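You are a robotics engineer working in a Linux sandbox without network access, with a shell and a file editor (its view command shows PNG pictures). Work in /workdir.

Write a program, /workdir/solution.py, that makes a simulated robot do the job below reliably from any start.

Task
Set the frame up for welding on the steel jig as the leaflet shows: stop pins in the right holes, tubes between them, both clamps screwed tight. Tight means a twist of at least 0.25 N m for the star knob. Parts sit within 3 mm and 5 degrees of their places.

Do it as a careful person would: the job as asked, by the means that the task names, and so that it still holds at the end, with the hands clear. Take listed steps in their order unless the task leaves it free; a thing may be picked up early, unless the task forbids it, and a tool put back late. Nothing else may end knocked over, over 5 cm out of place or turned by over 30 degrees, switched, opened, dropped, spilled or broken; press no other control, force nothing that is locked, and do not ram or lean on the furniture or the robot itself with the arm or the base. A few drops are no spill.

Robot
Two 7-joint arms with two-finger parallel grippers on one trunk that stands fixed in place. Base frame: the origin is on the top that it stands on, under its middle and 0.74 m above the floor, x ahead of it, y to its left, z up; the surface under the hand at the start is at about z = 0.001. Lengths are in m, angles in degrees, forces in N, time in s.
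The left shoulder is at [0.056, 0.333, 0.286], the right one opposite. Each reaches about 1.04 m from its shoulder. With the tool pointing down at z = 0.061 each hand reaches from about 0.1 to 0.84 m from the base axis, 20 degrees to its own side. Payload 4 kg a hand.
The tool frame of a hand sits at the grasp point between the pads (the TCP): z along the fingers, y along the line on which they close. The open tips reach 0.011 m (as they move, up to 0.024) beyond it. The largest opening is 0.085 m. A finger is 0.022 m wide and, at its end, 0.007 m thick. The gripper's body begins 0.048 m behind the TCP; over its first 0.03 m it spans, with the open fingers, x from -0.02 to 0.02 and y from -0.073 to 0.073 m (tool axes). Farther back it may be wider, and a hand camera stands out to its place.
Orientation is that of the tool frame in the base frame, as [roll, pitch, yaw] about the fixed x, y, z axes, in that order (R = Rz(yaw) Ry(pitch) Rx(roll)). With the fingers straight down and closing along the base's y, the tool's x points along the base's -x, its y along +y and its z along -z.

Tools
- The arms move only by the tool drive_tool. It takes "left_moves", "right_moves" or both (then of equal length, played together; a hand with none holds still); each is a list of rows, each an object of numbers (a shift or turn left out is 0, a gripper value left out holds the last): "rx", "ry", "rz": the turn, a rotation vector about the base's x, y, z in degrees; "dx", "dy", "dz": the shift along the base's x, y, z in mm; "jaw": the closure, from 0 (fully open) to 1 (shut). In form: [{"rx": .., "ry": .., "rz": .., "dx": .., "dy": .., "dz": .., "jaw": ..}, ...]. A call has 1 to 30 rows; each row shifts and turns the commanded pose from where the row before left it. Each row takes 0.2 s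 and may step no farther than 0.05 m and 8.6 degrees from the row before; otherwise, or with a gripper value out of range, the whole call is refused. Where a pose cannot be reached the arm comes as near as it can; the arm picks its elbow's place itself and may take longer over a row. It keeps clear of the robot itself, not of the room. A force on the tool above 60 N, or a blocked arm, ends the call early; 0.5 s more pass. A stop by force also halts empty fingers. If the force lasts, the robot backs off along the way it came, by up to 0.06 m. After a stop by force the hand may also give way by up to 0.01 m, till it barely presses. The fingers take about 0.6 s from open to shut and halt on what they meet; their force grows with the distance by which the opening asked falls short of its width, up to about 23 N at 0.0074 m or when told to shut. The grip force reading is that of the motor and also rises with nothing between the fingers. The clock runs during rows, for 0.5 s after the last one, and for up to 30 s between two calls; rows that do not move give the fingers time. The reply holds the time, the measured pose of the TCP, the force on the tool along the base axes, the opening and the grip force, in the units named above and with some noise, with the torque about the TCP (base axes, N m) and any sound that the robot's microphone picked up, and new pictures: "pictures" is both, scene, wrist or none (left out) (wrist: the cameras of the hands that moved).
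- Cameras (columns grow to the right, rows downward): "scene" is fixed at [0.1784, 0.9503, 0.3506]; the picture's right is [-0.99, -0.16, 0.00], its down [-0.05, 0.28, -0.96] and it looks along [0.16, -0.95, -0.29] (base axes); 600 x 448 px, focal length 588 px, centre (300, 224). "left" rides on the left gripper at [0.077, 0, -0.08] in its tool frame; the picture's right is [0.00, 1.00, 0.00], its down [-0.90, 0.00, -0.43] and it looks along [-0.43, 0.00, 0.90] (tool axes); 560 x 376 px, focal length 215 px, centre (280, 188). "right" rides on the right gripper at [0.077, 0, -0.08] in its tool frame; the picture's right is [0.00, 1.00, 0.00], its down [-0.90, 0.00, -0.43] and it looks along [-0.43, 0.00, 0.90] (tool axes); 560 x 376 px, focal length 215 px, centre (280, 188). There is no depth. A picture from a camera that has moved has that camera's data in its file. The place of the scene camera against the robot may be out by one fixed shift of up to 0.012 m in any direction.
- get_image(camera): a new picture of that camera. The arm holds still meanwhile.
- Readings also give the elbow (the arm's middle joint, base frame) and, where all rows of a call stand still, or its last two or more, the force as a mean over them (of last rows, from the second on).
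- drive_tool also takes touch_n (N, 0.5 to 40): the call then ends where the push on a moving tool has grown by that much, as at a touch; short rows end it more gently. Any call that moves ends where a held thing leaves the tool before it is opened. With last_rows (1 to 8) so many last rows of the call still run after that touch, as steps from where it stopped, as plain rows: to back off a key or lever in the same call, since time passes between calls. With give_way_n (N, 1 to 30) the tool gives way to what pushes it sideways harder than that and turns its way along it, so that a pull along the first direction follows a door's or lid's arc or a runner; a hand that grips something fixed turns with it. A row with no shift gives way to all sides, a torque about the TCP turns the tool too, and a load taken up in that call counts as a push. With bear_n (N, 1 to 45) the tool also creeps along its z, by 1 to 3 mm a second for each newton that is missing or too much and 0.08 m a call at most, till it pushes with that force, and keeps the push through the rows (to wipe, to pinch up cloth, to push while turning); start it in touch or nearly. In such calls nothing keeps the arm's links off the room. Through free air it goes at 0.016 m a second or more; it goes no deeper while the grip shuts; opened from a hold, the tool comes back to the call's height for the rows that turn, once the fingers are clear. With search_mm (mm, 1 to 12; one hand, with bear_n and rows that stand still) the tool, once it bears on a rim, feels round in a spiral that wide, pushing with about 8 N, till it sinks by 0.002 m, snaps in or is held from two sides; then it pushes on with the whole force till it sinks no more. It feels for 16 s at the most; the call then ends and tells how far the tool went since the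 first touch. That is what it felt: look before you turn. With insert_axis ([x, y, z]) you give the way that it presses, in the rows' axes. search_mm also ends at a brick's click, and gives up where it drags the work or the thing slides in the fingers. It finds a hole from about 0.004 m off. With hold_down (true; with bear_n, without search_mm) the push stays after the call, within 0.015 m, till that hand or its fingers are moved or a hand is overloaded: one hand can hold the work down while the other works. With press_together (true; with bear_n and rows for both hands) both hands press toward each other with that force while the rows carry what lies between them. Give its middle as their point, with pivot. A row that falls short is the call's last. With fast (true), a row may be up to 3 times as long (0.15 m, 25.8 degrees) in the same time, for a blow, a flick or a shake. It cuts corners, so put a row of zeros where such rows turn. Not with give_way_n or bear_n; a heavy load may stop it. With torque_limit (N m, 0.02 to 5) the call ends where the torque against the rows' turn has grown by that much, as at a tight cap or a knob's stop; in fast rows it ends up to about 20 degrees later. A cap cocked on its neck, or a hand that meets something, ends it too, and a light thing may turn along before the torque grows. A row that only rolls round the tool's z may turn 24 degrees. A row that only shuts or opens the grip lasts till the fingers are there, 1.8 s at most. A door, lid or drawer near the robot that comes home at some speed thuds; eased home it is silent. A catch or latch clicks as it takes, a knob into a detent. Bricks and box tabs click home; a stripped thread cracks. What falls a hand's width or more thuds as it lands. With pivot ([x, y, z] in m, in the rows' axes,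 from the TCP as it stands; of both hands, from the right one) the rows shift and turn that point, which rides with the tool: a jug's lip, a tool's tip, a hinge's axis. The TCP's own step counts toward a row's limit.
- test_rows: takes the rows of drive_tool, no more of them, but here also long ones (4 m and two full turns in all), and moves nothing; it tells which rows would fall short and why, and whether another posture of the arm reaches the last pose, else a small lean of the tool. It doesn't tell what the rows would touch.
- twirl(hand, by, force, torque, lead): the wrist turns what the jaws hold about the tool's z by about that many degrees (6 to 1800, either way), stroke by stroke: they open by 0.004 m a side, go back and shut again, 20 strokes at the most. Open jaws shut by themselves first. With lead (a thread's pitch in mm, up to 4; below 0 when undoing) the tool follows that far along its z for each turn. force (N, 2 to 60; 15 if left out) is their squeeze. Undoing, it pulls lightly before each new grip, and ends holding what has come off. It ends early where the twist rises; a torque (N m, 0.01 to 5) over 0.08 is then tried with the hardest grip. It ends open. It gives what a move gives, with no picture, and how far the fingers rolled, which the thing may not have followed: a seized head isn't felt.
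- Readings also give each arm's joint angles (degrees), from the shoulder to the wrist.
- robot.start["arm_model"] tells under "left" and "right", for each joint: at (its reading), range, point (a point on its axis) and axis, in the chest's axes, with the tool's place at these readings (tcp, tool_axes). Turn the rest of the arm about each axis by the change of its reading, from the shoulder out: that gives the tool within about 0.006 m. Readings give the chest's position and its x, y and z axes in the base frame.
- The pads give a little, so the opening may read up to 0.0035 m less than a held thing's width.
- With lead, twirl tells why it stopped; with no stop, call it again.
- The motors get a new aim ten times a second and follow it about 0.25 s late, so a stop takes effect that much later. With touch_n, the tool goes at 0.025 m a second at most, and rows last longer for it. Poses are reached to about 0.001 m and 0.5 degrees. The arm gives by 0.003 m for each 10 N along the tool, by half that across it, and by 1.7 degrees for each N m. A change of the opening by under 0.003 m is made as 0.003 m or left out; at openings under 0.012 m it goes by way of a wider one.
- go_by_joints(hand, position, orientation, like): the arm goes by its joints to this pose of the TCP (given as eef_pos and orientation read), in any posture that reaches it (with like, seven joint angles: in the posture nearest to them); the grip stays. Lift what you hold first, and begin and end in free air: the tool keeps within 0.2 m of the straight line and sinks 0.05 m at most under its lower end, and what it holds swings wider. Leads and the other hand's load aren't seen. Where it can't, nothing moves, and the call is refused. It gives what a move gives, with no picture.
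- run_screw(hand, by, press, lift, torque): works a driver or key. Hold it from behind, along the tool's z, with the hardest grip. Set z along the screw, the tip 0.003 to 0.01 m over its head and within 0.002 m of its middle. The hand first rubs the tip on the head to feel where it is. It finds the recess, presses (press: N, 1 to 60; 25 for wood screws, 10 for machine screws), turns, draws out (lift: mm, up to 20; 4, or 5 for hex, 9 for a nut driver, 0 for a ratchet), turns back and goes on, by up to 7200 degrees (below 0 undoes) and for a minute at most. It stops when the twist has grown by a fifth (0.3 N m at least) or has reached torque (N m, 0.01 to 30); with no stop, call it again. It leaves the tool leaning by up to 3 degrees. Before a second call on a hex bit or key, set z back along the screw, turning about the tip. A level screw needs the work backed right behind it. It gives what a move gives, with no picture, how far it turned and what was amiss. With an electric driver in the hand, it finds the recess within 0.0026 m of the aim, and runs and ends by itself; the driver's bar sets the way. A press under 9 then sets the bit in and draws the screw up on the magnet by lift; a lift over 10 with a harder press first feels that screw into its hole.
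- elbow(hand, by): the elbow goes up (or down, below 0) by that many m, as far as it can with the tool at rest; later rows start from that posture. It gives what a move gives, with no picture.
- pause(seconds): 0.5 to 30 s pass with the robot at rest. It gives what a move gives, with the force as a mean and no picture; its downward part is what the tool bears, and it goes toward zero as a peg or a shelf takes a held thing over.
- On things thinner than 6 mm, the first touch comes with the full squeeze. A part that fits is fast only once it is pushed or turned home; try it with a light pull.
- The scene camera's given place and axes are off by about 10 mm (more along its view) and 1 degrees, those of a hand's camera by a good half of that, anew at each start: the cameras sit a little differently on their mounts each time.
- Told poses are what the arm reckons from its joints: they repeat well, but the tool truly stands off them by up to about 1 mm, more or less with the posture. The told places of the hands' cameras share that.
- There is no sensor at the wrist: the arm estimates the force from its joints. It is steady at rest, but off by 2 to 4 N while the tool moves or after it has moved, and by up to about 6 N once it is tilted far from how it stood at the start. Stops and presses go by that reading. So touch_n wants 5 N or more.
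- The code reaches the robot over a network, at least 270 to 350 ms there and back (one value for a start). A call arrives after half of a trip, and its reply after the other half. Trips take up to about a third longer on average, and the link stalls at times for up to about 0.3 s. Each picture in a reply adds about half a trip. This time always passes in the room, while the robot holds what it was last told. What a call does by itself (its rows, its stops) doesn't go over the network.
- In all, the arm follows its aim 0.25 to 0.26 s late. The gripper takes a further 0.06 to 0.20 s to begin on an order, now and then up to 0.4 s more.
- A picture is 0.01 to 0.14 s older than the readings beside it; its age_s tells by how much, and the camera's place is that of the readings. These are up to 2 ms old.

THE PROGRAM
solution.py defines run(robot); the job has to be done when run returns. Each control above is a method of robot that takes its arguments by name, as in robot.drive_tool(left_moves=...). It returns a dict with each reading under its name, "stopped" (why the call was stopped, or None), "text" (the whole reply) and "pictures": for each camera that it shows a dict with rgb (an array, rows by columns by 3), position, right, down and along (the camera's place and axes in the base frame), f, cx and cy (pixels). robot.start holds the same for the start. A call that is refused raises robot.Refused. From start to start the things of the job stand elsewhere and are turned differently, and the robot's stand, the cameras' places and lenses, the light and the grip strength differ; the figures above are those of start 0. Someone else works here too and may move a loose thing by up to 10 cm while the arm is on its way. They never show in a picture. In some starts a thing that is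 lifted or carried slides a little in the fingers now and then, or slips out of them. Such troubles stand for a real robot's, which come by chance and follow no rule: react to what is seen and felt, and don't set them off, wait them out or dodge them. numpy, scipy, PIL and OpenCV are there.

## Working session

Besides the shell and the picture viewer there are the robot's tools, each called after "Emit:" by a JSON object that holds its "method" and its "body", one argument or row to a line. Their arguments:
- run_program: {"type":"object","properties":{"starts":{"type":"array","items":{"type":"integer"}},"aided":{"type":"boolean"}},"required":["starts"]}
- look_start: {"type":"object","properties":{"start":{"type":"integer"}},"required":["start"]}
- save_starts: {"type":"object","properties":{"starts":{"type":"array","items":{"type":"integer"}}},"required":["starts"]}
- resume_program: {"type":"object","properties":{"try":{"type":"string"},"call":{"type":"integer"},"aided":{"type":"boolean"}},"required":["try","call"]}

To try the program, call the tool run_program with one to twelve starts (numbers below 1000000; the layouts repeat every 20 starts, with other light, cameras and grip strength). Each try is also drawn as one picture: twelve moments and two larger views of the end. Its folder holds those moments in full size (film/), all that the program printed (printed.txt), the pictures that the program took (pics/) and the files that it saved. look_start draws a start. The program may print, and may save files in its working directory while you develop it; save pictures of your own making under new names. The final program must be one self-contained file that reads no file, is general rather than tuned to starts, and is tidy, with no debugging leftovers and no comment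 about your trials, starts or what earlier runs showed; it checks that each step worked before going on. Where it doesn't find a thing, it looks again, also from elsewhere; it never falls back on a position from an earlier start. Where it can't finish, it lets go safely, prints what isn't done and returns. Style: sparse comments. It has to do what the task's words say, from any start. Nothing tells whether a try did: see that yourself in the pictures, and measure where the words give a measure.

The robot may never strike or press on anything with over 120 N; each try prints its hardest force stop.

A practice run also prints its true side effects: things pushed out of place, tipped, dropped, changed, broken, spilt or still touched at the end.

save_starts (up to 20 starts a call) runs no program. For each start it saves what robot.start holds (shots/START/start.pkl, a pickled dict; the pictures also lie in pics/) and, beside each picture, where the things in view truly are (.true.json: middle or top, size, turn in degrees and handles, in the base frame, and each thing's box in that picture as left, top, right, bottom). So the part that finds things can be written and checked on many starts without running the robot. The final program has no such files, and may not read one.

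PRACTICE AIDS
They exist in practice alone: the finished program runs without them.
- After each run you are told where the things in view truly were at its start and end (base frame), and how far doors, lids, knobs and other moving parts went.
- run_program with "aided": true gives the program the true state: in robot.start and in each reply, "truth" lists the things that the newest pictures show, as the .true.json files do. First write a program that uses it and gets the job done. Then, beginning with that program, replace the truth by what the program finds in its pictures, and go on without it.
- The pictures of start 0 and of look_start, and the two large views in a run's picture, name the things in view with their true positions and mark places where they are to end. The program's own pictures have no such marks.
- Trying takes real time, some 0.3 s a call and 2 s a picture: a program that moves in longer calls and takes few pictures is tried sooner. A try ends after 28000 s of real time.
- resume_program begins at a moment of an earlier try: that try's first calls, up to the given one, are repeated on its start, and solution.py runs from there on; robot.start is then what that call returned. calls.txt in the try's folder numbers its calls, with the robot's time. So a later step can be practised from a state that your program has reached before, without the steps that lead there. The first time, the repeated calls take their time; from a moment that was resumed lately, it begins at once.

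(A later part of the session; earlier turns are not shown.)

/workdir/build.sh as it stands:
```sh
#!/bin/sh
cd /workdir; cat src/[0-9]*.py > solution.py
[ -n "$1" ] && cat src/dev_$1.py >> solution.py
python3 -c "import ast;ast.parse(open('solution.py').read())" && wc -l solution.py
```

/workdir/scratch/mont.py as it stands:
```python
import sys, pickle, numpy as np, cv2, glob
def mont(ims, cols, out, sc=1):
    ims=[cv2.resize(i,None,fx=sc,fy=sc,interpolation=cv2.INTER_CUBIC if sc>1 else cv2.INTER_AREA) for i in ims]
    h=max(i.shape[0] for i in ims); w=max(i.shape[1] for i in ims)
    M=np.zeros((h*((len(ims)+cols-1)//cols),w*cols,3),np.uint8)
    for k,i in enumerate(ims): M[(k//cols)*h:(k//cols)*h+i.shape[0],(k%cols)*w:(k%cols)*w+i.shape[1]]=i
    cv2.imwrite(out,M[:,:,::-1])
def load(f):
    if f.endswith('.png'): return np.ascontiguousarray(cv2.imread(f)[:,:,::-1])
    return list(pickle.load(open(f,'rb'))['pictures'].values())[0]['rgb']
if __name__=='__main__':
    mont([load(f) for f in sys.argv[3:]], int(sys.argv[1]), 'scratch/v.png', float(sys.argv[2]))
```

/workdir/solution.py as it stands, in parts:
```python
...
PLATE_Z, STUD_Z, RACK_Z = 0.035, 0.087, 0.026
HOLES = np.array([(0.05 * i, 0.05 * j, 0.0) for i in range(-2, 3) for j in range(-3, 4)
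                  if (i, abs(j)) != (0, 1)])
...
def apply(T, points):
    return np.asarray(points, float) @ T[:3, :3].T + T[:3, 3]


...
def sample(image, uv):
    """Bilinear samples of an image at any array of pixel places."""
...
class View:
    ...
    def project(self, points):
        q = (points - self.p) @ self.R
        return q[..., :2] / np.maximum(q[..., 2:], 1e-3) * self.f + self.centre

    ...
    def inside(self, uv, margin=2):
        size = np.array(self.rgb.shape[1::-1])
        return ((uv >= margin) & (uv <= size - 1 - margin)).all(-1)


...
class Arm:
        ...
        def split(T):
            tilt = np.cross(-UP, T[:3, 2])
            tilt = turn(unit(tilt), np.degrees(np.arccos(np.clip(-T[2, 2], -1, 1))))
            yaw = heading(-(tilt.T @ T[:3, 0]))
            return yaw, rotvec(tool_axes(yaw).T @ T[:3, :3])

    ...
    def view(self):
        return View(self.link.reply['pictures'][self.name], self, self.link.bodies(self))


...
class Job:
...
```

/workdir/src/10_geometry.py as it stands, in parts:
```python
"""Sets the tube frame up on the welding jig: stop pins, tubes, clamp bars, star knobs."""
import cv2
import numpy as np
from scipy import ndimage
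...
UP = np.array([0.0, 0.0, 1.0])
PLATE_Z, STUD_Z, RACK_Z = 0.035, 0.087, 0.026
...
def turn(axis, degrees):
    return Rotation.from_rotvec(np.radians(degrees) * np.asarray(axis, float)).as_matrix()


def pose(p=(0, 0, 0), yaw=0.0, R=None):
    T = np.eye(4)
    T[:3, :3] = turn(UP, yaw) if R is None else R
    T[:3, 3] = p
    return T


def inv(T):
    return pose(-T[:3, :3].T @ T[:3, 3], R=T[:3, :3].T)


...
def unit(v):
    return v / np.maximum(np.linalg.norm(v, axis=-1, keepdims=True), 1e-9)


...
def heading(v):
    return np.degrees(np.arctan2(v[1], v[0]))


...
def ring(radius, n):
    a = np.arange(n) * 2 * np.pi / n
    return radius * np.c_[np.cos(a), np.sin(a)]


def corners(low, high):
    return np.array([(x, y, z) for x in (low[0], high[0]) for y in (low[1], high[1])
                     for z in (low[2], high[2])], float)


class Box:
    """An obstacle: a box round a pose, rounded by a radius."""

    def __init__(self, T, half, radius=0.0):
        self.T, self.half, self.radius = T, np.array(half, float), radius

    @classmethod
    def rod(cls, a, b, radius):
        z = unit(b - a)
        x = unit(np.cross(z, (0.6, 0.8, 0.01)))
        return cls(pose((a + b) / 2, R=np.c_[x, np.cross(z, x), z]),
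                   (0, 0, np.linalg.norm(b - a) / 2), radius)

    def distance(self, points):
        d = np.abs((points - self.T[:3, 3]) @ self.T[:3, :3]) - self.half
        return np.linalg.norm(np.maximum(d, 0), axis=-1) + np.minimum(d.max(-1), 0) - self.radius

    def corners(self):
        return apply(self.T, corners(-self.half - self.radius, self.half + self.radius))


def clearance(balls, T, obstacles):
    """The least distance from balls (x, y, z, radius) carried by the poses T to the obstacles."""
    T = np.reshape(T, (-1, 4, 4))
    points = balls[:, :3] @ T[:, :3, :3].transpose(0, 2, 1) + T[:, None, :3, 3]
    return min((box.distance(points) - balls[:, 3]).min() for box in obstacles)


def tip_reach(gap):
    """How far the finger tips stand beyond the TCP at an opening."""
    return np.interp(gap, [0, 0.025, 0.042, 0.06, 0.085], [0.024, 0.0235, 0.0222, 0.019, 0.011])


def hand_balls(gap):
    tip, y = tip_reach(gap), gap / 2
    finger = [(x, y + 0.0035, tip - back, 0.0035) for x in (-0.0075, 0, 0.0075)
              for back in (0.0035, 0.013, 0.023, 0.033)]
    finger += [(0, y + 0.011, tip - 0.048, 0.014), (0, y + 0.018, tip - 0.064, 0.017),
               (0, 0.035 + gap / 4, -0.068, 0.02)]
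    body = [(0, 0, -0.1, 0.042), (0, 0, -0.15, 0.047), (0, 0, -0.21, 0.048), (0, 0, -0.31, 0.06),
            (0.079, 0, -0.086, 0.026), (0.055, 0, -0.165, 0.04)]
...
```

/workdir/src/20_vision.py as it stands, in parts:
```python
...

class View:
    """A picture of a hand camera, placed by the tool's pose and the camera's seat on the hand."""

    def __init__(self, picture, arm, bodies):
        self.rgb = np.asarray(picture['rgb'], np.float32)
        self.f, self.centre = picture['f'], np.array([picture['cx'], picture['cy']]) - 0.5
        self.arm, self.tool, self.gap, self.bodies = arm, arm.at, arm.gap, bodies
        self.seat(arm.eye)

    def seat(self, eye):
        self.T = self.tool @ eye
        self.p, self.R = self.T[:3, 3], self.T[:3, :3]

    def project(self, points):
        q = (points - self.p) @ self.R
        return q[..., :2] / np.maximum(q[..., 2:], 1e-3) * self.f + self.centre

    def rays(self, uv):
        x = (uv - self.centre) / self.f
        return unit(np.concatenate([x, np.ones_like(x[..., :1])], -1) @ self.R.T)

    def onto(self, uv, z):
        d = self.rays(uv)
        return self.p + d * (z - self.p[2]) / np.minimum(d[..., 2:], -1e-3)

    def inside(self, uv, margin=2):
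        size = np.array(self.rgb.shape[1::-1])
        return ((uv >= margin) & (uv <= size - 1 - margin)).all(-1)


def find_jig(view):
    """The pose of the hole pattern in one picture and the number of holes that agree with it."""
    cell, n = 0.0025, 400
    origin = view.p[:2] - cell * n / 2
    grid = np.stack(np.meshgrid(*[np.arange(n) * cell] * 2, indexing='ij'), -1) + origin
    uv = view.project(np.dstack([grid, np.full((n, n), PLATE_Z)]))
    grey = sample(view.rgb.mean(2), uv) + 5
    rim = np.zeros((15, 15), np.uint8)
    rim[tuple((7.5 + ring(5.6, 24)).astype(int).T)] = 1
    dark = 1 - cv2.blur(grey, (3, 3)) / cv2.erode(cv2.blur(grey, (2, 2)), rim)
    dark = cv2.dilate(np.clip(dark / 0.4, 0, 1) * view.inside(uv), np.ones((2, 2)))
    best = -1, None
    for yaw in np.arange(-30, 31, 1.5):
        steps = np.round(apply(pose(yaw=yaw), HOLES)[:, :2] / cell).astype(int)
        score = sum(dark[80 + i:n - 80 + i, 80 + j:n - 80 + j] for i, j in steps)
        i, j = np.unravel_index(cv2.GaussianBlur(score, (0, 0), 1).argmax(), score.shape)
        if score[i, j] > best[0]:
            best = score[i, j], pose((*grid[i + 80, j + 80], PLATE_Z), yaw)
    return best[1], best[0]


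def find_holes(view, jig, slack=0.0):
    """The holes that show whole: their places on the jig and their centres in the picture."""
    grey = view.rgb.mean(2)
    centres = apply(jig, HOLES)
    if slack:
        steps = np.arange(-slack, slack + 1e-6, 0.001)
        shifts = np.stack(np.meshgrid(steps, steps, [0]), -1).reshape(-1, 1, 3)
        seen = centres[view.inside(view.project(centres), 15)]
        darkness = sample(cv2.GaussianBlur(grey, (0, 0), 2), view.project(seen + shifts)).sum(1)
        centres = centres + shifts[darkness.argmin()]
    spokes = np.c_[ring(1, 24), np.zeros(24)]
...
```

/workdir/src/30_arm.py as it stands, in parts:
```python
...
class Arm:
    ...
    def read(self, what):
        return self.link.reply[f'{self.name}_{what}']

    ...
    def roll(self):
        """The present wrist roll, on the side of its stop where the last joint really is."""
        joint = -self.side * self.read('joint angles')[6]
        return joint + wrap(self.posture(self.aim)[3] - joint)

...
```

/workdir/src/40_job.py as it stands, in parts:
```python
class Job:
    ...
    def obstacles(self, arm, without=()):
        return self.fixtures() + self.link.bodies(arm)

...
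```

View /workdir/scratch/v.png

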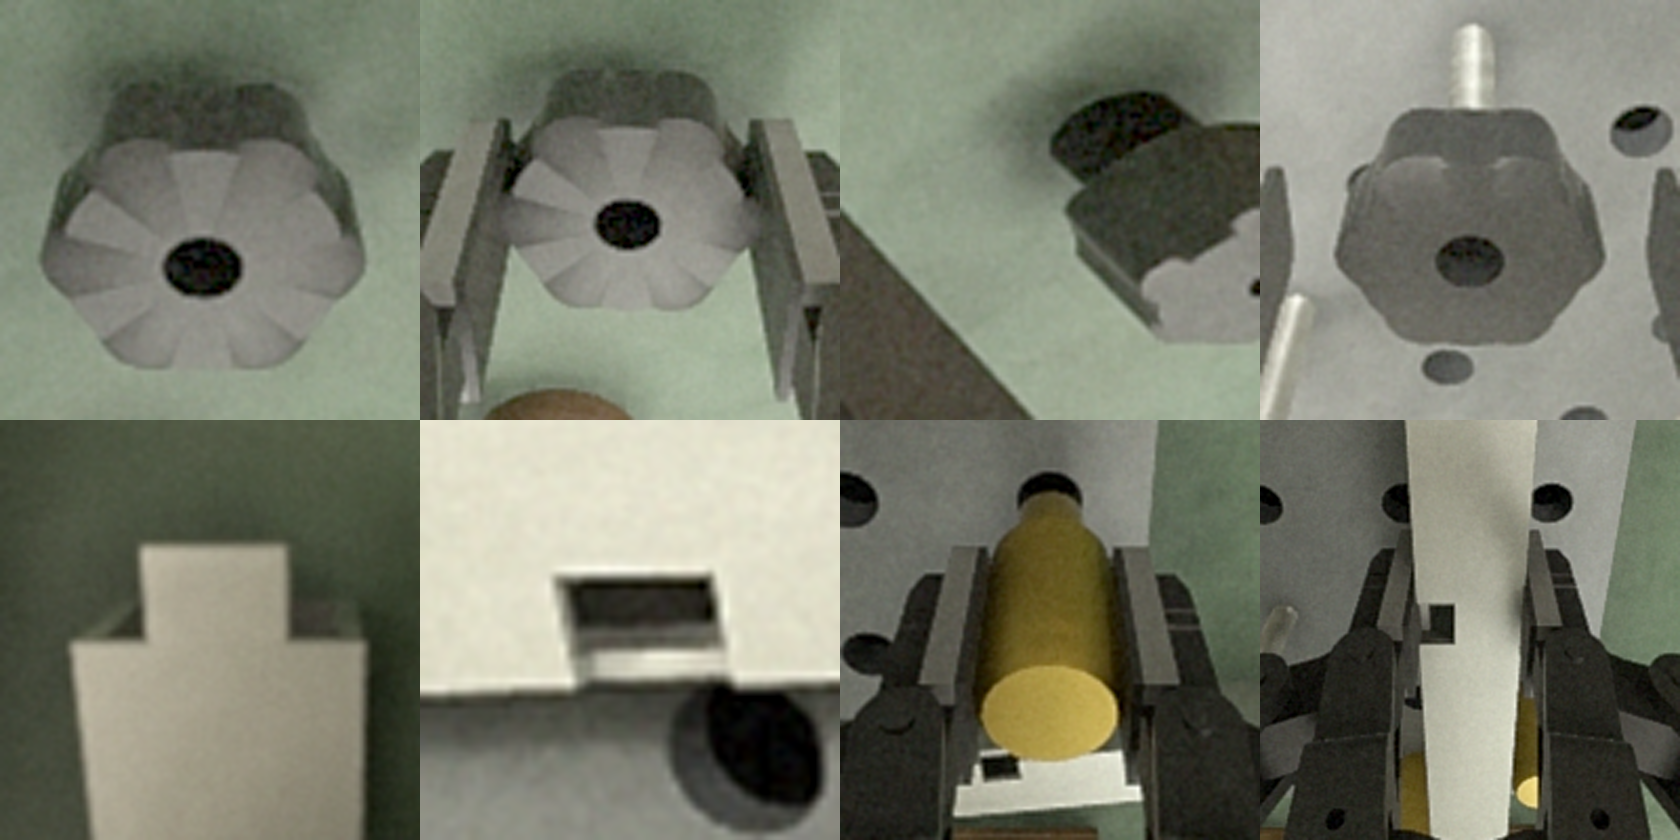

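```bash
cd /workdir && mkdir -p old && cp -r src old/src_v1 && python3 - <<'E'
import re
s=open('src/10_geometry.py').read()
a=s.index('class Box:')
s=s[:a]+'''class Box:
    """An obstacle: a box round a pose, rounded by a radius."""

    def __init__(self, T, half, radius=0.0):
        self.T, self.half, self.radius = T, np.array(half, float), radius

    @classmethod
    def rod(cls, a, b, radius):
        z = unit(b - a)
        x = unit(np.cross(z, (0.6, 0.8, 0.01)))
        return cls(pose((a + b) / 2, R=np.c_[x, np.cross(z, x), z]),
                   (0, 0, np.linalg.norm(b - a) / 2), radius)

    def moved(self, T):
        return Box(T @ self.T, self.half, self.radius)

    def local(self, points):
        return (points - self.T[:3, 3]) @ self.T[:3, :3]

    def distance(self, points):
        d = np.abs(self.local(points)) - self.half
        return np.linalg.norm(np.maximum(d, 0), axis=-1) + np.minimum(d.max(-1), 0) - self.radius

    def hides(self, points, eye):
        start = self.local(eye)
        way = self.local(points) - start + 1e-9
        half = (self.half + 0.85 * self.radius) * np.sign(way)
        enter, leave = ((-half - start) / way).max(-1), ((half - start) / way).min(-1)
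        return (enter < leave) & (leave > 0) & (enter < 0.985)


def clearance(balls, T, obstacles):
    """The least distance from balls (x, y, z, radius) carried by the poses T to the obstacles."""
    T = np.reshape(T, (-1, 4, 4))
    points = balls[:, :3] @ T[:, :3, :3].transpose(0, 2, 1) + T[:, None, :3, 3]
    middle = points.mean((0, 1))
    reach = (np.linalg.norm(points - middle, axis=-1) + balls[:, 3]).max()
    least = 0.1
    for box in obstacles:
        if box.distance(middle) - reach < least:
            least = min(least, (box.distance(points) - balls[:, 3]).min())
    return least


def tip_reach(gap):
    """How far the finger tips stand beyond the TCP at an opening."""
    return np.interp(gap, [0, 0.025, 0.042, 0.06, 0.085], [0.024, 0.0235, 0.0222, 0.019, 0.011])


def hand_balls(gap):
    tip, y = tip_reach(gap), gap / 2
    finger = [(x, y + 0.0035, tip - back, 0.0035) for x in (-0.0075, 0, 0.0075)
              for back in (0.0035, 0.013, 0.023, 0.033)]
    finger += [(0, y + 0.011, tip - 0.048, 0.014), (0, y + 0.018, tip - 0.064, 0.017),
               (0, 0.035 + gap / 4, -0.068, 0.02)]
    body = [(0, 0, -0.1, 0.042), (0, 0, -0.15, 0.047), (0, 0, -0.21, 0.048), (0, 0, -0.26, 0.05),
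            (0, 0, -0.31, 0.06), (0.079, 0, -0.086, 0.026), (0.055, 0, -0.165, 0.04)]
    return np.array(finger + [(x, -y, z, r) for x, y, z, r in finger] + body)


def finger_boxes(gap):
    """What of the gripper stands in its own camera's picture."""
    tip, y = tip_reach(gap), gap / 2
    boxes = [Box(pose((0, 0, -0.075)), (0.022, 0.04, 0.022))]
    for side in (1, -1):
        knuckle, root = np.array([0, side * (y + 0.011), tip - 0.04]), np.array([0, side * 0.016, -0.07])
        z = unit(knuckle - root)
        link = pose((knuckle + root) / 2, R=np.c_[(1, 0, 0), np.cross(z, (1, 0, 0)), z])
        boxes += [Box(pose((0, side * (y + 0.0045), tip - 0.019)), (0.012, 0.0045, 0.02)),
                  Box(pose((0, side * (y + 0.012), tip - 0.033)), (0.009, 0.008, 0.016)),
                  Box(pose((0, side * (y + 0.026), tip - 0.062)), (0.015, 0.02, 0.022)),
                  Box(link, (0.02, 0.006, np.linalg.norm(knuckle - root) / 2))]
    return boxes
'''
s=s.replace('''def corners(low, high):
    return np.array([(x, y, z) for x in (low[0], high[0]) for y in (low[1], high[1])
                     for z in (low[2], high[2])], float)


''','''def ramp(x, low, high):
    return np.clip((x - low) / (high - low), 0, 1)


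''')
open('src/10_geometry.py','w').write(s)
E
cat > src/15_parts.py <<'E'


def prism_edges(outline, low, high, smooth=False, caps=(1, -1)):
    """Points on the edges of a prism: place, direction, the two faces' normals, edge number, curved."""
    a = np.array(outline, float)
    b = np.roll(a, -1, 0)
    along = np.c_[unit(b - a), np.zeros(len(a))]
    out = np.cross(along, UP)
    rows = []
    for i in range(len(a)):
        n = 1 if smooth else int(np.clip(np.linalg.norm(b[i] - a[i]) / 0.005, 3, 14))
        for cap in caps:
            edge = (i * 4 // len(a) if smooth else i) + 50 * (cap + 1)
            rows += [(*(a[i] + s * (b[i] - a[i])), high if cap > 0 else low, *along[i], *out[i], *(cap * UP), edge, 0)
                     for s in 0.1 + 0.8 * (np.arange(n) + 0.5) / n]
        if high - low > 0.004:
            rows += [(*a[i], z, *UP, *out[i - 1], *out[i], 200 + i, smooth)
                     for z in low + (high - low) * np.array([0.2, 0.4, 0.6, 0.8] if smooth else [0.3, 0.7])]
    return np.array(rows)


class Kind:
    """The shape of one sort of part; its frame lies in the face that it rests on when in place."""

    def __init__(self, name, colour, width, prisms, marks, symmetries, stances):
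        self.name, self.colour, self.width = name, colour, width
        self.symmetries = symmetries
        edges = [prism_edges(*prism) for prism in prisms]
        edges += [prism_edges(outline, z, z, len(outline) > 4, (cap,)) for outline, z, cap in marks]
        for k, rows in enumerate(edges):
            rows[:, 12] += 1000 * k
            if k >= len(prisms):
                rows[:, 6:9] = rows[:, 9:12]
        self.edges = np.vstack(edges)
        self.solids, skin, balls = [], [], []
        for outline, low, high, smooth in prisms:
            size = np.abs(outline).max(0)
            centre = pose((0, 0, (low + high) / 2))
            if smooth:
                self.solids.append(Box(centre, (*(0.45 * size), max((high - low) / 2 - 0.004, 0)), 0.55 * size[0]))
            else:
                self.solids.append(Box(centre, (np.abs(outline)[:, 0].min(), size[1], (high - low) / 2)))
            rim = prism_edges(outline, low, high, smooth, (1,))
            rim = rim[rim[:, 12] < 200]
            for cap, z in ((1, high), (-1, low)):
                skin += [(*(p[:2] - 0.004 * p[6:8]), z, *(cap * UP)) for p in rim[::2]]
            skin += [(*p[:2], (low + high) / 2, *p[6:9]) for p in rim[::2]]
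            balls += [(*p[:2], z, 0) for p in np.vstack([rim[::2, :2], outline[::3 if smooth else 1]]) for z in (low, high)]
        self.skin, self.balls = np.array(skin), np.array(balls)
        self.middle = np.r_[0, 0, (self.balls[:, 2].min() + self.balls[:, 2].max()) / 2]
        self.stances = [pose((0, 0, -(self.balls[:, :3] @ R[2]).min()), R=R) for R in stances]

    def alike(self, A, B):
        """The pose that looks like A and is turned least from B."""
        return max((A @ S for S in self.symmetries), key=lambda T: np.trace(T[:3, :3].T @ B[:3, :3]))


def mitred(length):
    return np.array([(-length / 2, -0.0125), (length / 2, -0.0125),
                     (length / 2 - 0.025, 0.0125), (0.025 - length / 2, 0.0125)])


def oblong(x, y, middle=0.0):
    return np.array([(-x, -y), (x, -y), (x, y), (-x, y)]) / 2 + (0, middle)


def turned_over(height, axis):
    return pose((0, 0, height), R=turn(axis, 180))


STAR = ring(1, 36) * np.tile([0.0205, 0.0196, 0.0177, 0.0172, 0.0177, 0.0196], 6)[:, None]
ROLLED = [turn((1, 0, 0), a) for a in (0, 90, -90, 180)]
SAME, HALF = np.eye(4), pose(yaw=180)
PIN = Kind('stop pin', 'brass', 0.025, [(ring(0.0125, 24), 0, 0.038, True), (ring(0.0075, 24), -0.02, 0, True)],
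           [], [pose(yaw=a) for a in range(0, 360, 15)], [ROLLED[0], turn((0, 1, 0), 90), ROLLED[3]])
LONG = Kind('long tube', 'steel', 0.025, [(mitred(0.272), 0, 0.025, False)],
            [(oblong(0.0134, 0.009, 0.008), 0.025, 1)], [SAME], ROLLED)
SHORT = Kind('short tube', 'steel', 0.025, [(mitred(0.172), 0, 0.025, False)],
             [], [SAME, turned_over(0.025, (0, 1, 0))], ROLLED[:3])
CROSS = Kind('cross tube', 'steel', 0.025, [(oblong(0.122, 0.025), 0, 0.025, False), (oblong(0.138, 0.012), 0.023, 0.025, False)],
             [], [SAME, HALF], [ROLLED[0], ROLLED[1], ROLLED[3]])
BAR = Kind('clamp bar', 'red', 0.028, [(oblong(0.168, 0.028), 0, 0.015, False)],
           [(ring(0.0055, 12), 0.015, 1), (ring(0.0055, 12), 0, -1)],
           [SAME, HALF, turned_over(0.015, (0, 1, 0)), turned_over(0.015, (1, 0, 0))], ROLLED[:2])
KNOB = Kind('star knob', 'black', 0.036, [(STAR, 0.012, 0.027, True), (ring(0.011, 24), 0, 0.012, True)],
            [(ring(0.005, 12), 0.027, 1), (ring(0.005, 12), 0, -1)], [pose(yaw=a) for a in range(0, 360, 60)],
            [ROLLED[0], ROLLED[3], ROLLED[1]])
KINDS = [PIN, LONG, SHORT, CROSS, BAR, KNOB]
E
python3 - <<'E'
import pickle,glob,numpy as np,sys
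sys.path.insert(0,'/workdir')
import os; os.chdir('/workdir')
# colour statistics from the start pictures, by the true places
for s in range(0,20,2):
    d=pickle.load(open(f'shots/{s}/start.pkl','rb'))
    import json
    for cam in ('left','right'):
        p=d['pictures'][cam]; rgb=np.asarray(p['rgb']).astype(float)
        fs=glob.glob(f'shots/{s}/pics/*{cam}.true.json'); t=json.load(open(fs[0]))
        if s==0 and cam=='left': print(str(t)[:600])
E
```

```text
{'time_s': 0.0, 'things': [{'name': 'stop pin', 'centre': [0.288, 0.364, 0.035], 'size': [0.025, 0.025, 0.058], 'yaw': -90.0, 'tilt': 0, 'foot_top_z': [0.006, 0.064], 'box': [303, 4, 328, 37]}, {'name': 'stop pin', 'centre': [0.35, 0.364, 0.035], 'size': [0.025, 0.025, 0.058], 'yaw': -90.0, 'tilt': 0, 'foot_top_z': [0.006, 0.064], 'box': [300, 68, 323, 90]}, {'name': 'stop pin', 'centre': [0.412, 0.364, 0.035], 'size': [0.025, 0.025, 0.058], 'yaw': -90.0, 'tilt': 0, 'foot_top_z': [0.006, 0.064], 'box': [298, 116, 318, 138]}, {'name': 'stop pin', 'centre': [0.474, 0.364, 0.035], 'size': [0.025,
```

```bash
cd /workdir && ./build.sh && cat > scratch/col.py <<'E'
import pickle,glob,json,sys
sys.path.insert(0,'.')
from solution import *
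class Fake:
    Refused=Exception
    def __init__(s,d): s.start=d
np.set_printoptions(precision=2,suppress=True,linewidth=200)
res={}
for s in range(20):
    d=pickle.load(open(f'shots/{s}/start.pkl','rb')); j=Job(Fake(d))
    th=[]
    for cam in ('left','right','scene'):
        th+=json.load(open(glob.glob(f'shots/{s}/pics/*{cam}.true.json')[0]))['things']
    pins=np.array([t['centre'] for t in th if t['name']=='stop pin' and t['size'][2]>.05])
    c=(pins.max(0)+pins.min(0))/2; jig=pose((c[0],c[1]-.33,PLATE_Z))
    for a in j.arms:
        v=a.view()
        def at(P):
            P=np.atleast_2d(P); uv=v.project(P); ok=v.inside(uv,5)&~np.any([b.hides(P,v.p) for b in [f.moved(v.tool) for f in finger_boxes(.085)]+v.bodies],0)
            return sample(cv2.blur(v.rgb,(3,3)),uv)[ok]
        pl=at(apply(jig,HOLES[(HOLES[:,0]<.09)&(HOLES[:,1]<.14)]+(.025,.025,0)))
        if len(pl)<4: continue
        w=np.median(pl,0)
        def add(n,c):
            for x in c:
                x=x/w; res.setdefault(n,[]).append((x.mean(),np.log(x[0]/x[1]),np.log(x[2]/x[1])))
        add('plate',pl); res.setdefault('white',[]).append((w.mean(),np.log(w[0]/w[1]),np.log(w[2]/w[1])))
        add('table',at(apply(jig,[(-.15,y,-.035) for y in (-.05,0,.05,.1)])))
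        add('wood',at(apply(jig,[(x,.33,-.009) for x in (-.062,0,.062)])))
        seen=set()
        for t in th:
            if tuple(t['centre']) in seen: continue
            seen.add(tuple(t['centre']))
            P=np.array(t['centre'])+(0,0,t['size'][2]/2)
            if t['name'] in('clamp bar','long tube'): P=apply(pose(P,t['yaw']),[(.04,0,0),(-.04,0,0)])
            if t['name']=='star knob': P=P+(0,.01,0)
            if t['name'] in [k.name for k in KINDS]: add(t['name'].split()[-1],at(P))
for n,r in res.items(): print(n,len(r),*np.percentile(r,[2,10,50,90,98],axis=0).T)
E
python3 scratch/col.py
```

```text
656 solution.py
plate 726 [0.88 0.92 1.   1.12 1.2 ] [-0.01 -0.01  0.    0.01  0.01] [-0.02 -0.01  0.    0.01  0.02]
white 39 [ 83.55  90.25 105.29 119.27 129.84] [-0.06 -0.05 -0.01  0.03  0.04] [-0.13 -0.1  -0.06  0.    0.02]
table 72 [0.6  0.73 0.83 0.88 0.91] [-0.18 -0.17 -0.15 -0.13  0.65] [-0.21 -0.19 -0.18 -0.16 -0.12]
wood 92 [0.84 0.88 0.97 1.06 1.12] [0.22 0.24 0.27 0.28 0.29] [-0.43 -0.42 -0.39 -0.32 -0.27]
pin 203 [0.55 0.84 1.09 1.36 1.63] [0.13 0.18 0.2  0.23 0.29] [-1.34 -1.05 -0.94 -0.82 -0.39]
tube 171 [0.5  1.36 1.5  1.75 1.95] [-0.05  0.02  0.03  0.04  0.04] [-0.17 -0.08 -0.06 -0.03 -0.03]
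bar 31 [0.78 0.81 0.97 1.07 1.13] [0.68 0.74 0.89 1.01 1.03] [-0.3  -0.26 -0.18 -0.13 -0.09]
knob 20 [0.31 0.34 0.42 0.76 0.84] [-0.17 -0.02  0.02  0.04  0.05] [-0.19 -0.1  -0.04 -0.01 -0.  ]
```

```bash
cd /workdir && cat > src/15_parts.py <<'E'


def prism_edges(outline, low, high, caps=(1, -1)):
    """Points on a prism's edges: place, direction, the two faces' normals, edge number, curved side."""
    curved = len(outline) > 4
    along = np.c_[unit(np.roll(outline, -1, 0) - outline), np.zeros(len(outline))]
    out = np.cross(along, UP)
    rows = []
    for i, (a, b) in enumerate(zip(outline, np.roll(outline, -1, 0))):
        n = 1 if curved else int(np.clip(np.linalg.norm(b - a) / 0.003, 3, 16))
        for cap in caps:
            number = i * 4 // len(outline) + 5 * (cap + 1)
            rows += [(*(a + s * (b - a)), high if cap > 0 else low, *along[i], *out[i], *(cap * UP), number, 0)
                     for s in 0.06 + 0.88 * (np.arange(n) + 0.5) / n]
        n = min(int((high - low) / 0.004), 8 if curved else 3)
        rows += [(*a, low + (high - low) * s, *UP, *out[i - 1], *out[i], 20 + i * 4 // len(outline), curved)
                 for s in (np.arange(n) + 0.5) / max(n, 1)]
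    return np.array(rows)


class Kind:
    """The shape of one sort of part; its frame lies in the face that it rests on when in place."""

    def __init__(self, name, colour, width, prisms, marks, symmetries, stances):
        self.name, self.colour, self.width, self.symmetries = name, colour, width, symmetries
        self.solids, edges, skin, balls = [], [], [], []
        for outline, low, high in prisms:
            middle, half = (outline.max(0) + outline.min(0)) / 2, np.ptp(outline, axis=0) / 2
            round_off = 0.005 * (len(outline) > 4)
            self.solids.append(Box(pose((*middle, (low + high) / 2)),
                                   np.r_[half, (high - low) / 2] - round_off, round_off))
            edges.append(prism_edges(outline, low, high))
            rim = edges[-1][edges[-1][:, 11] > 0.5][::2]
            for cap, z in ((1, high), (-1, low)):
                skin += [(*(p[:2] - 0.004 * p[6:8]), z, *(cap * UP)) for p in rim]
            skin += [(*p[:2], (low + high) / 2, *p[6:9]) for p in rim]
            balls += [(*p, z, 0) for p in np.vstack([rim[:, :2], outline[:4]]) for z in (low, high)]
        for k, solid in enumerate(self.solids):
            edges = [rows if j == k else rows[solid.distance(rows[:, :3]) > 1e-5] for j, rows in enumerate(edges)]
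        for outline, z, cap in marks:
            rows = prism_edges(outline, z, z, (cap,))
            rows[:, 6:9], rows[:, 12] = rows[:, 9:12], 0
            edges.append(rows)
        self.edges = np.vstack([rows + np.eye(14)[12] * 100 * k for k, rows in enumerate(edges)])
        self.skin, self.balls = np.array(skin), np.array(balls)
        self.middle = UP * (self.balls[:, 2].min() + self.balls[:, 2].max()) / 2
        self.stances = [pose(-UP * (self.balls[:, :3] @ R[2]).min(), R=R) for R in stances]

    def alike(self, A, B):
        """The pose that looks like A and is turned least from B."""
        return max((A @ S for S in self.symmetries), key=lambda T: np.trace(T[:3, :3].T @ B[:3, :3]))

    def boxes(self, T):
        return [solid.moved(T) for solid in self.solids]


def mitred(length):
    return np.array([(-length / 2, -0.0125), (length / 2, -0.0125),
                     (length / 2 - 0.025, 0.0125), (0.025 - length / 2, 0.0125)])


def oblong(x, y, middle=(0, 0)):
    return np.array([(-x, -y), (x, -y), (x, y), (-x, y)]) / 2 + middle


def turned_over(height, axis):
    return pose((0, 0, height), R=turn(axis, 180))


STAR = ring(1, 36) * np.tile([0.0205, 0.0196, 0.0177, 0.0172, 0.0177, 0.0196], 6)[:, None]
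ROLLED = [turn((1, 0, 0), a) for a in (0, 90, 180, 270)]
SAME, HALF = np.eye(4), pose(yaw=180)
PIN = Kind('stop pin', 'brass', 0.025, [(ring(0.0125, 24), 0, 0.038), (ring(0.0075, 24), -0.02, 0)],
           [], [pose(yaw=a) for a in range(0, 360, 15)], ROLLED[:3])
LONG = Kind('long tube', 'steel', 0.025, [(mitred(0.272), 0, 0.025)],
            [(oblong(0.0134, 0.009, (0, 0.008)), 0.025, 1)], [SAME], ROLLED)
SHORT = Kind('short tube', 'steel', 0.025, [(mitred(0.172), 0, 0.025)],
             [], [SAME, turned_over(0.025, (0, 1, 0))], ROLLED[:2] + ROLLED[3:])
CROSS = Kind('cross tube', 'steel', 0.025,
             [(oblong(0.122, 0.025), 0, 0.025)] + [(oblong(0.008, 0.012, (x, 0)), 0.023, 0.025) for x in (-0.065, 0.065)],
             [], [SAME, HALF], ROLLED[:3])
BAR = Kind('clamp bar', 'red', 0.028, [(oblong(0.168, 0.028), 0, 0.015)],
           [(ring(0.0055, 12), 0.015, 1), (ring(0.0055, 12), 0, -1)],
           [SAME, HALF, turned_over(0.015, (0, 1, 0)), turned_over(0.015, (1, 0, 0))], ROLLED[:2])
KNOB = Kind('star knob', 'black', 0.036, [(STAR, 0.012, 0.027), (ring(0.011, 24), 0, 0.012)],
            [(ring(0.005, 12), 0.027, 1), (ring(0.005, 12), 0, -1)],
            [pose(yaw=a) for a in range(0, 360, 60)], ROLLED[:3])
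KINDS = [PIN, LONG, SHORT, CROSS, BAR, KNOB]
E
python3 - <<'E'
s=open('/workdir/src/20_vision.py').read()
a=s.index('class View:'); b=s.index('def find_jig')
s=s[:a]+'''def edge_maps(rgb):
    """How clear an edge runs through each pixel, for eight directions of its normal."""
    smooth = cv2.GaussianBlur(np.log(rgb + 0.3), (0, 0), 0.8)
    du, dv = (cv2.Sobel(smooth, -1, *order, scale=0.125) for order in ((1, 0), (0, 1)))
    uu, uv, vv = (du * du).mean(2), (du * dv).mean(2), (dv * dv).mean(2)
    strength, angle = np.sqrt(uu + vv), np.arctan2(2 * uv, uu - vv)
    strength = ramp(strength / (strength + 0.03), 0.2, 0.85)
    return np.array([strength * ramp(np.cos(angle - k * np.pi / 4), 0.4, 0.9) for k in range(8)], np.float32)


def direction_bin(along):
    return np.round(np.arctan2(along[..., 0], -along[..., 1]) * 8 / np.pi).astype(int) % 8


class View:
    """A picture of a hand camera, placed by the tool's pose and the camera's seat on the hand."""

    def __init__(self, picture, arm, screens):
        self.raw = np.asarray(picture['rgb'], np.float32)
        self.f, self.centre = picture['f'], np.array([picture['cx'], picture['cy']]) - 0.5
        self.arm, self.tool = arm, arm.at
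        self.screens = screens + [box.moved(self.tool) for box in finger_boxes(arm.gap)]
        self.seat(arm.eye)

    def seat(self, eye):
        self.T = self.tool @ eye
        self.p, self.R = self.T[:3, 3], self.T[:3, :3]

    def project(self, points):
        q = (points - self.p) @ self.R
        return q[..., :2] / np.maximum(q[..., 2:], 1e-3) * self.f + self.centre

    def onto(self, uv, z):
        x = (uv - self.centre) / self.f
        d = np.concatenate([x, np.ones_like(x[..., :1])], -1) @ self.R.T
        return self.p + d * (z - self.p[2]) / np.minimum(d[..., 2:], -1e-3)

    def inside(self, uv, margin=3):
        return ((uv >= margin) & (uv <= np.array(self.raw.shape[1::-1]) - 1 - margin)).all(-1)

    def shows(self, points, boxes=()):
        clear = self.inside(self.project(points))
        for box in [*self.screens, *boxes]:
            clear[clear] = ~box.hides(points[clear], self.p)
        return clear

    @cached_property
    def rgb(self):
        return self.raw / self.arm.white.astype(np.float32)

    @cached_property
    def tints(self):
        """How much each pixel looks like each material."""
        r, g, b = cv2.GaussianBlur(self.rgb, (0, 0), 0.8).transpose(2, 0, 1) + 0.03
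        light, red, blue = (r + g + b) / 3, np.log(r / g), np.log(b / g)
        green = ramp(red, -0.05, -0.1) * ramp(blue, -0.03, -0.08)
        grey = (1 - green) * ramp(red, 0.2, 0.12) * ramp(blue, -0.32, -0.22)
        return dict(green=green, red=ramp(red, 0.4, 0.6), black=grey * ramp(light, 0.8, 0.6),
                    brass=ramp(blue, -0.48, -0.66) * ramp(red, 0.5, 0.38),
                    steel=grey * (0.5 * ramp(light, 0.3, 0.6) + 0.5 * ramp(light, 1.05, 1.3)))

    @cached_property
    def edges(self):
        """Edge maps, from sharp to widely smeared."""
        maps = edge_maps(self.rgb)
        return [maps] + [np.array([cv2.GaussianBlur(cv2.dilate(m, np.ones((n, n))), (0, 0), n / 2) for m in maps])
                         for n in (3, 7)]


'''+s[b:]
s=s.replace("sample(view.rgb.mean(2), uv) + 5","sample(view.raw.mean(2), uv) + 5").replace("grey = view.rgb.mean(2)","grey = view.raw.mean(2)")
open('/workdir/src/20_vision.py','w').write(s)
s=open('/workdir/src/10_geometry.py').read()
s=s.replace('import cv2\n','from functools import cached_property\n\nimport cv2\n')
open('/workdir/src/10_geometry.py','w').write(s)
E
cat > src/25_fit.py <<'E'


def facing(edges, toward):
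    """Which edges show from a direction given in the part's frame."""
    a, b = (edges[:, 6:9] * toward).sum(1), (edges[:, 9:12] * toward).sum(1)
    return np.where(edges[:, 13] > 0, (a > 0) != (b > 0), np.maximum(a, b) > 0.1)


class Fit:
    """A part's outline laid over one or more views."""
    chance = np.random.default_rng(0)

    def __init__(self, kind, T, views, boxes=()):
        self.kind, self.T, self.views, self.boxes = kind, T, views, boxes

    def visible(self, view):
        E, skin = self.kind.edges, self.kind.skin
        eye = apply(inv(self.T), view.p)
        keep = facing(E, unit(eye - E[:, :3]))
        for k, solid in enumerate(self.kind.solids):
            keep &= (E[:, 12] // 100 == k) | ~solid.hides(E[:, :3], eye)
        E, skin = E[keep], skin[(skin[:, 3:] * unit(eye - skin[:, :3])).sum(1) > 0.3]
        return [rows[view.shows(apply(self.T, rows[:, :3]), self.boxes)] for rows in (E, skin)]

    def variants(self, frame, x):
        moves = np.tile(np.eye(4), (len(x), 1, 1))
        moves[:, :3, :3], moves[:, :3, 3] = Rotation.from_rotvec(x[:, 3:]).as_matrix(), x[:, :3]
        return frame @ moves @ inv(frame) @ self.T

    @staticmethod
    def pixels(view, poses, points):
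        return view.project(points @ poses[..., :3, :3].swapaxes(-1, -2) + poses[..., None, :3, 3])

    def search(self, frame, spread):
        """Tries many nearby poses, ever closer round the best ones."""
        mean, shape = np.zeros(6), np.diag(spread)
        parts = [(view, *self.visible(view)) for view in self.views]
        for blur in (2, 2, 2, 1, 1, 1, 0):
            x = mean + self.chance.standard_normal((400, 6)) @ shape
            poses, score = self.variants(frame, x), -0.002 * ((x / spread) ** 2).sum(1)
            for view, E, skin in parts:
                if len(E) and len(skin):
                    uv = self.pixels(view, poses, E[:, :3])
                    bins = direction_bin(self.pixels(view, poses, E[:, :3] + 0.001 * E[:, 3:6]) - uv)
                    u, v = np.clip(np.round(uv).astype(int), 0, np.array(view.raw.shape[1::-1]) - 1).T
                    score += view.edges[blur][bins, v.T, u.T].mean(1)
                    score += 0.4 * sample(view.tints[self.kind.colour], self.pixels(view, poses, skin[:, :3])).mean(1)
            best = x[np.argsort(-score)[:30]]
            mean = best[:15].mean(0)
            shape = np.linalg.cholesky(1.5 * np.cov(best.T) + np.diag(spread / 50) ** 2).T
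        self.T = self.variants(frame, best[:5].mean(0)[None])[0]
        return self

    def offsets(self, view, E, reach):
        """For each edge point: its normal in the picture, the way to the nearest edge, that edge's strength."""
        uv = self.pixels(view, self.T, E[:, :3])
        along = unit(self.pixels(view, self.T, E[:, :3] + 0.001 * E[:, 3:6]) - uv)
        normal = along[:, ::-1] * (1, -1)
        steps = np.arange(-reach - 3, reach + 3.01, 0.25)
        lines = uv[:, None] + normal[:, None] * steps[:, None]
        profile = sum(sample(view.rgb, lines + k * along[:, None]) for k in (-1, 0, 1)) / 3
        slope = np.linalg.norm(ndimage.gaussian_filter1d(profile, 2.5, axis=1, order=1), axis=2) * 4
        peaks = (slope >= np.roll(slope, 1, 1)) & (slope >= np.roll(slope, -1, 1)) & (np.abs(steps) <= reach)
        slope /= profile.mean((1, 2))[:, None] + 0.3
        at = (peaks * slope / (slope + 0.1) / (1 + (steps / reach) ** 2)).argmax(1)
        return normal, steps[at], (slope * peaks)[np.arange(len(E)), at]

    def settle(self, frame, spread):
        """Draws the outline onto the nearest edges and rates the result."""
        total = np.zeros(6)
        for reach in (2.5, 2, 1.5, 1.5):
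            poses = self.variants(frame, np.vstack([np.zeros(6), np.eye(6) * 1e-5]))
            A, b, w = [np.diag(0.4 / spread)], [-total * 0.4 / spread], []
            for view in self.views:
                E = self.visible(view)[0]
                if len(E):
                    normal, offset, strength = self.offsets(view, E, reach)
                    uv = self.pixels(view, poses, E[:, :3])
                    A.append(((uv[1:] - uv[0]) * normal).sum(2).T / 1e-5)
                    b.append(offset)
                    w.append(ramp(strength, 0.02, 0.1))
            A, b, w, x = np.vstack(A), np.concatenate(b), np.concatenate([np.ones(6), *w]), np.zeros(6)
            for _ in range(4):
                weight = w / np.hypot(1, (A @ x - b) / (0.3 * reach) * (np.arange(len(b)) >= 6))
                x = np.linalg.lstsq(A * weight[:, None], b * weight, rcond=None)[0]
            self.T, total = self.variants(frame, x[None])[0], total + x
        return self.rate()

    def rate(self):
        """Sets how much of the part shows, how well its edges agree and how well its colour does."""
        E = self.kind.edges
        upper = E[facing(E, self.T[2, :3] + 0.001) & (np.abs(E[:, 3:6] @ self.T[2, :3]) < 0.7), 12]
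        numbers, hits, tints = [np.zeros(0)], [np.zeros(0)], [np.zeros(1)]
        for view in self.views:
            E, skin = self.visible(view)
            if len(E):
                _, offset, strength = self.offsets(view, E, 1.5)
                numbers.append(E[:, 12])
                hits.append(ramp(strength, 0.025, 0.05) * ramp(np.abs(offset), 1.5, 0.9))
                tints.append(sample(view.tints[self.kind.colour], self.pixels(view, self.T, skin[:, :3])))
        numbers, hits = np.concatenate(numbers), np.concatenate(hits)
        sides = [hits[numbers == n] for n in np.unique(upper) if (upper == n).sum() > 3]
        means = [side.mean() for side in sides if len(side) > 1] or [0]
        self.shown = np.mean([len(side) > 1 for side in sides])
        self.agreement = (hits.sum() / max(len(hits), 8) + min(means)) / 2
        self.tint = np.concatenate(tints).mean()
        return self

    def refine(self, spread, frame=None):
        """Spread: how far the pose may be out, in mm and degrees, along the frame's axes."""
        if frame is None:
            frame = pose(apply(self.T, self.kind.middle), heading(self.T[:, 0]))
        spread = np.r_[np.array(spread[:3]) / 1000, np.radians(spread[3:])] + 1e-6
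        return self.search(frame, spread).settle(frame, spread)


def candidates(view, kind, stance, floor, middle, radius, most):
    """Likely poses of a part that stands in a given way on a level floor, from one view."""
    cell = 0.003 if kind in (LONG, SHORT, CROSS, BAR) else 0.002
    E = kind.edges[facing(kind.edges, stance[2, :3] + 0.001)]
    E = E[(np.abs(E[:, 3:6] @ stance[2, :3]) < 0.7) & (E[:, 12] < 100)]
    rim, along = apply(stance, E[:, :3]), E[:, 3:6] @ stance[:3, :3].T
    skin = apply(stance, kind.skin[kind.skin[:, 3:] @ stance[2, :3] > 0.7, :3])[:24]
    reach = np.linalg.norm(rim[:, :2], axis=1).max()
    pad, n = int(reach / cell) + 2, 2 * int(radius / cell)
    steps = (np.arange(n + 2 * pad) - n / 2 - pad) * cell
    grid = np.dstack([*np.meshgrid(steps + middle[0], steps + middle[1]), np.full((len(steps),) * 2, floor + rim[:, 2].mean())])
    uv, hidden = view.project(grid), ~view.shows(grid)
    tint = sample(view.tints[kind.colour], uv) * ~hidden
    if tint.sum() < 30:
        return []
    edges = np.array([cv2.dilate(m, np.ones((2, 2))) for m in edge_maps(sample(view.rgb, uv))])
    edges[:, hidden], tint[hidden] = 0.3, 0.3
    span = 360 / sum(abs((stance @ S @ inv(stance))[2, 2] - 1) < 1e-6 for S in kind.symmetries)
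    best, best_yaw = np.zeros((n, n)), np.zeros((n, n))

    def window(image, point):
        u, v = np.round(point[:2] / cell).astype(int) + pad
        return image[v:v + n, u:u + n]

    for yaw in np.arange(0, span, np.degrees(1.6 * cell / reach)):
        R = turn(UP, yaw).T
        score = (sum(window(edges[k], p) for p, k in zip(rim @ R, direction_bin(along @ R))) / len(rim)
                 * sum(window(tint, p) for p in skin @ R) / len(skin))
        best_yaw[score > best], best = yaw, np.maximum(best, score)
    peaks = np.argwhere((best == ndimage.maximum_filter(best, int(0.024 / cell))) & (best > 0.2))
    peaks = sorted(map(tuple, peaks), key=lambda at: -best[at])[:most]
    return [pose((*grid[v + pad, u + pad, :2], floor), best_yaw[v, u]) @ stance for v, u in peaks]
E
cat > scratch/off.py <<'E'
import pickle,glob,sys,time,types
sys.path.insert(0,'/workdir'); sys.path.insert(0,'/workdir/scratch')
from solution import *
from mont import mont
np.set_printoptions(precision=3,suppress=True,linewidth=200)
def mkview(f,white=None):
    d=pickle.load(open(f,'rb'))
    arm=types.SimpleNamespace(at=d['tool'],gap=d['gap'],eye=d['eye'],name=d['arm'],white=d.get('white',white))
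    v=View(dict(rgb=d['rgb'],f=d['f'],cx=d['centre'][0]+.5,cy=d['centre'][1]+.5),arm,[Box(*b) for b in d['bodies']]); v.d=d
    return v
def draw(v,fits=(),sc=2,mask=False):
    im=cv2.resize((255*(v.raw/255)**.8).astype(np.uint8),None,fx=sc,fy=sc,interpolation=cv2.INTER_CUBIC)
    if mask:
        uv=np.dstack(np.meshgrid(np.arange(0,560,4.),np.arange(0,376,4.)))
        for u,w in uv[~v.shows(v.onto(uv,0.0))]: cv2.circle(im,(int(u*sc),int(w*sc)),1,(255,0,255),-1)
    for f,c in fits:
        E,_=f.visible(v)
        for u,w in f.pixels(v,f.T,E[:,:3]): cv2.circle(im,(int(round(((u+.5)*sc-.5)*4)),int(round(((w+.5)*sc-.5)*4))),4,c,-1,cv2.LINE_AA,2)
    return im
E
cat > scratch/t2.py <<'E'
from off import *
run=sys.argv[1]
white={}
for f in sorted(glob.glob(run+'/v*cal.pkl')):
    v=mkview(f); P=apply(v.d['jig'],HOLES[(HOLES[:,0]<.09)&(HOLES[:,1]<.14)]+(.025,.025,0))
    white.setdefault(v.d['arm'],[]).append(sample(v.raw,v.project(P[v.shows(P)])))
white={k:np.median(np.vstack(x),0) for k,x in white.items()}; print(white)
ims=[]
for f in sorted(glob.glob(run+'/v*survey.pkl'))[:7]:
    v=mkview(f,white[pickle.load(open(f,'rb'))['arm']]); jig=v.d['jig']
    v.screens+= [Box(jig @ pose((0.15, y, -PLATE_Z), R=turn((0, 1, 0), 27)) @ pose((0.1, 0, 0.14)), (0.1, 0.24, 0.16)) for y in (0,.8)]
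    print(f[-15:]); fits=[]; t=time.time()
    mid=v.onto(np.array([280,140.]),0)
    for kind in KINDS:
        for T in candidates(v,kind,kind.stances[0],RACK_Z-.02 if kind is PIN else 0,mid,.28,12 if kind is PIN else 4):
            F=Fit(kind,T,[v],[Box(pose((0,0,RACK_Z-.5)),(3,3,.5))] if kind is PIN else []).refine((3,3,0,0,0,2 if kind not in(PIN,KNOB) else 8))
            tr=[t for t in v.d['truth'] if t['name']==kind.name]
            e=min([(F.T[:2,3]-t['centre'][:2])*1000 for t in tr] or [np.array([999,999])],key=np.linalg.norm)
            ok=F.agreement>.6 and F.tint>.5
            if ok or np.linalg.norm(e)<8 or F.agreement>.45: print('  ',kind.name,F.T[:2,3],round(heading(F.T[:,0]),1),'shown %.2f agree %.2f tint %.2f'%(F.shown,F.agreement,F.tint),e.round(1) if np.linalg.norm(e)<50 else '-')
            if ok: fits.append((F,(0,0,255)))
    print('  t',round(time.time()-t,1))
    ims.append(draw(v,fits,1.5,True))
mont(ims[:6],2,'/workdir/scratch/v.png')
E
./build.sh; cd scratch; python3 t2.py ../runs/007_start0
```

```text
845 solution.py
{'right': array([111.531, 109.188,  96.906], dtype=float32), 'left': array([106.215, 107.709,  98.223], dtype=float32)}
v011_survey.pklTraceback (most recent call last):
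  File "/workdir/scratch/t2.py", line 17, in <module>
    tr=[t for t in v.d['truth'] if t['name']==kind.name]
                   ~~~^^^^^^^^^
TypeError: 'NoneType' object is not iterable
```

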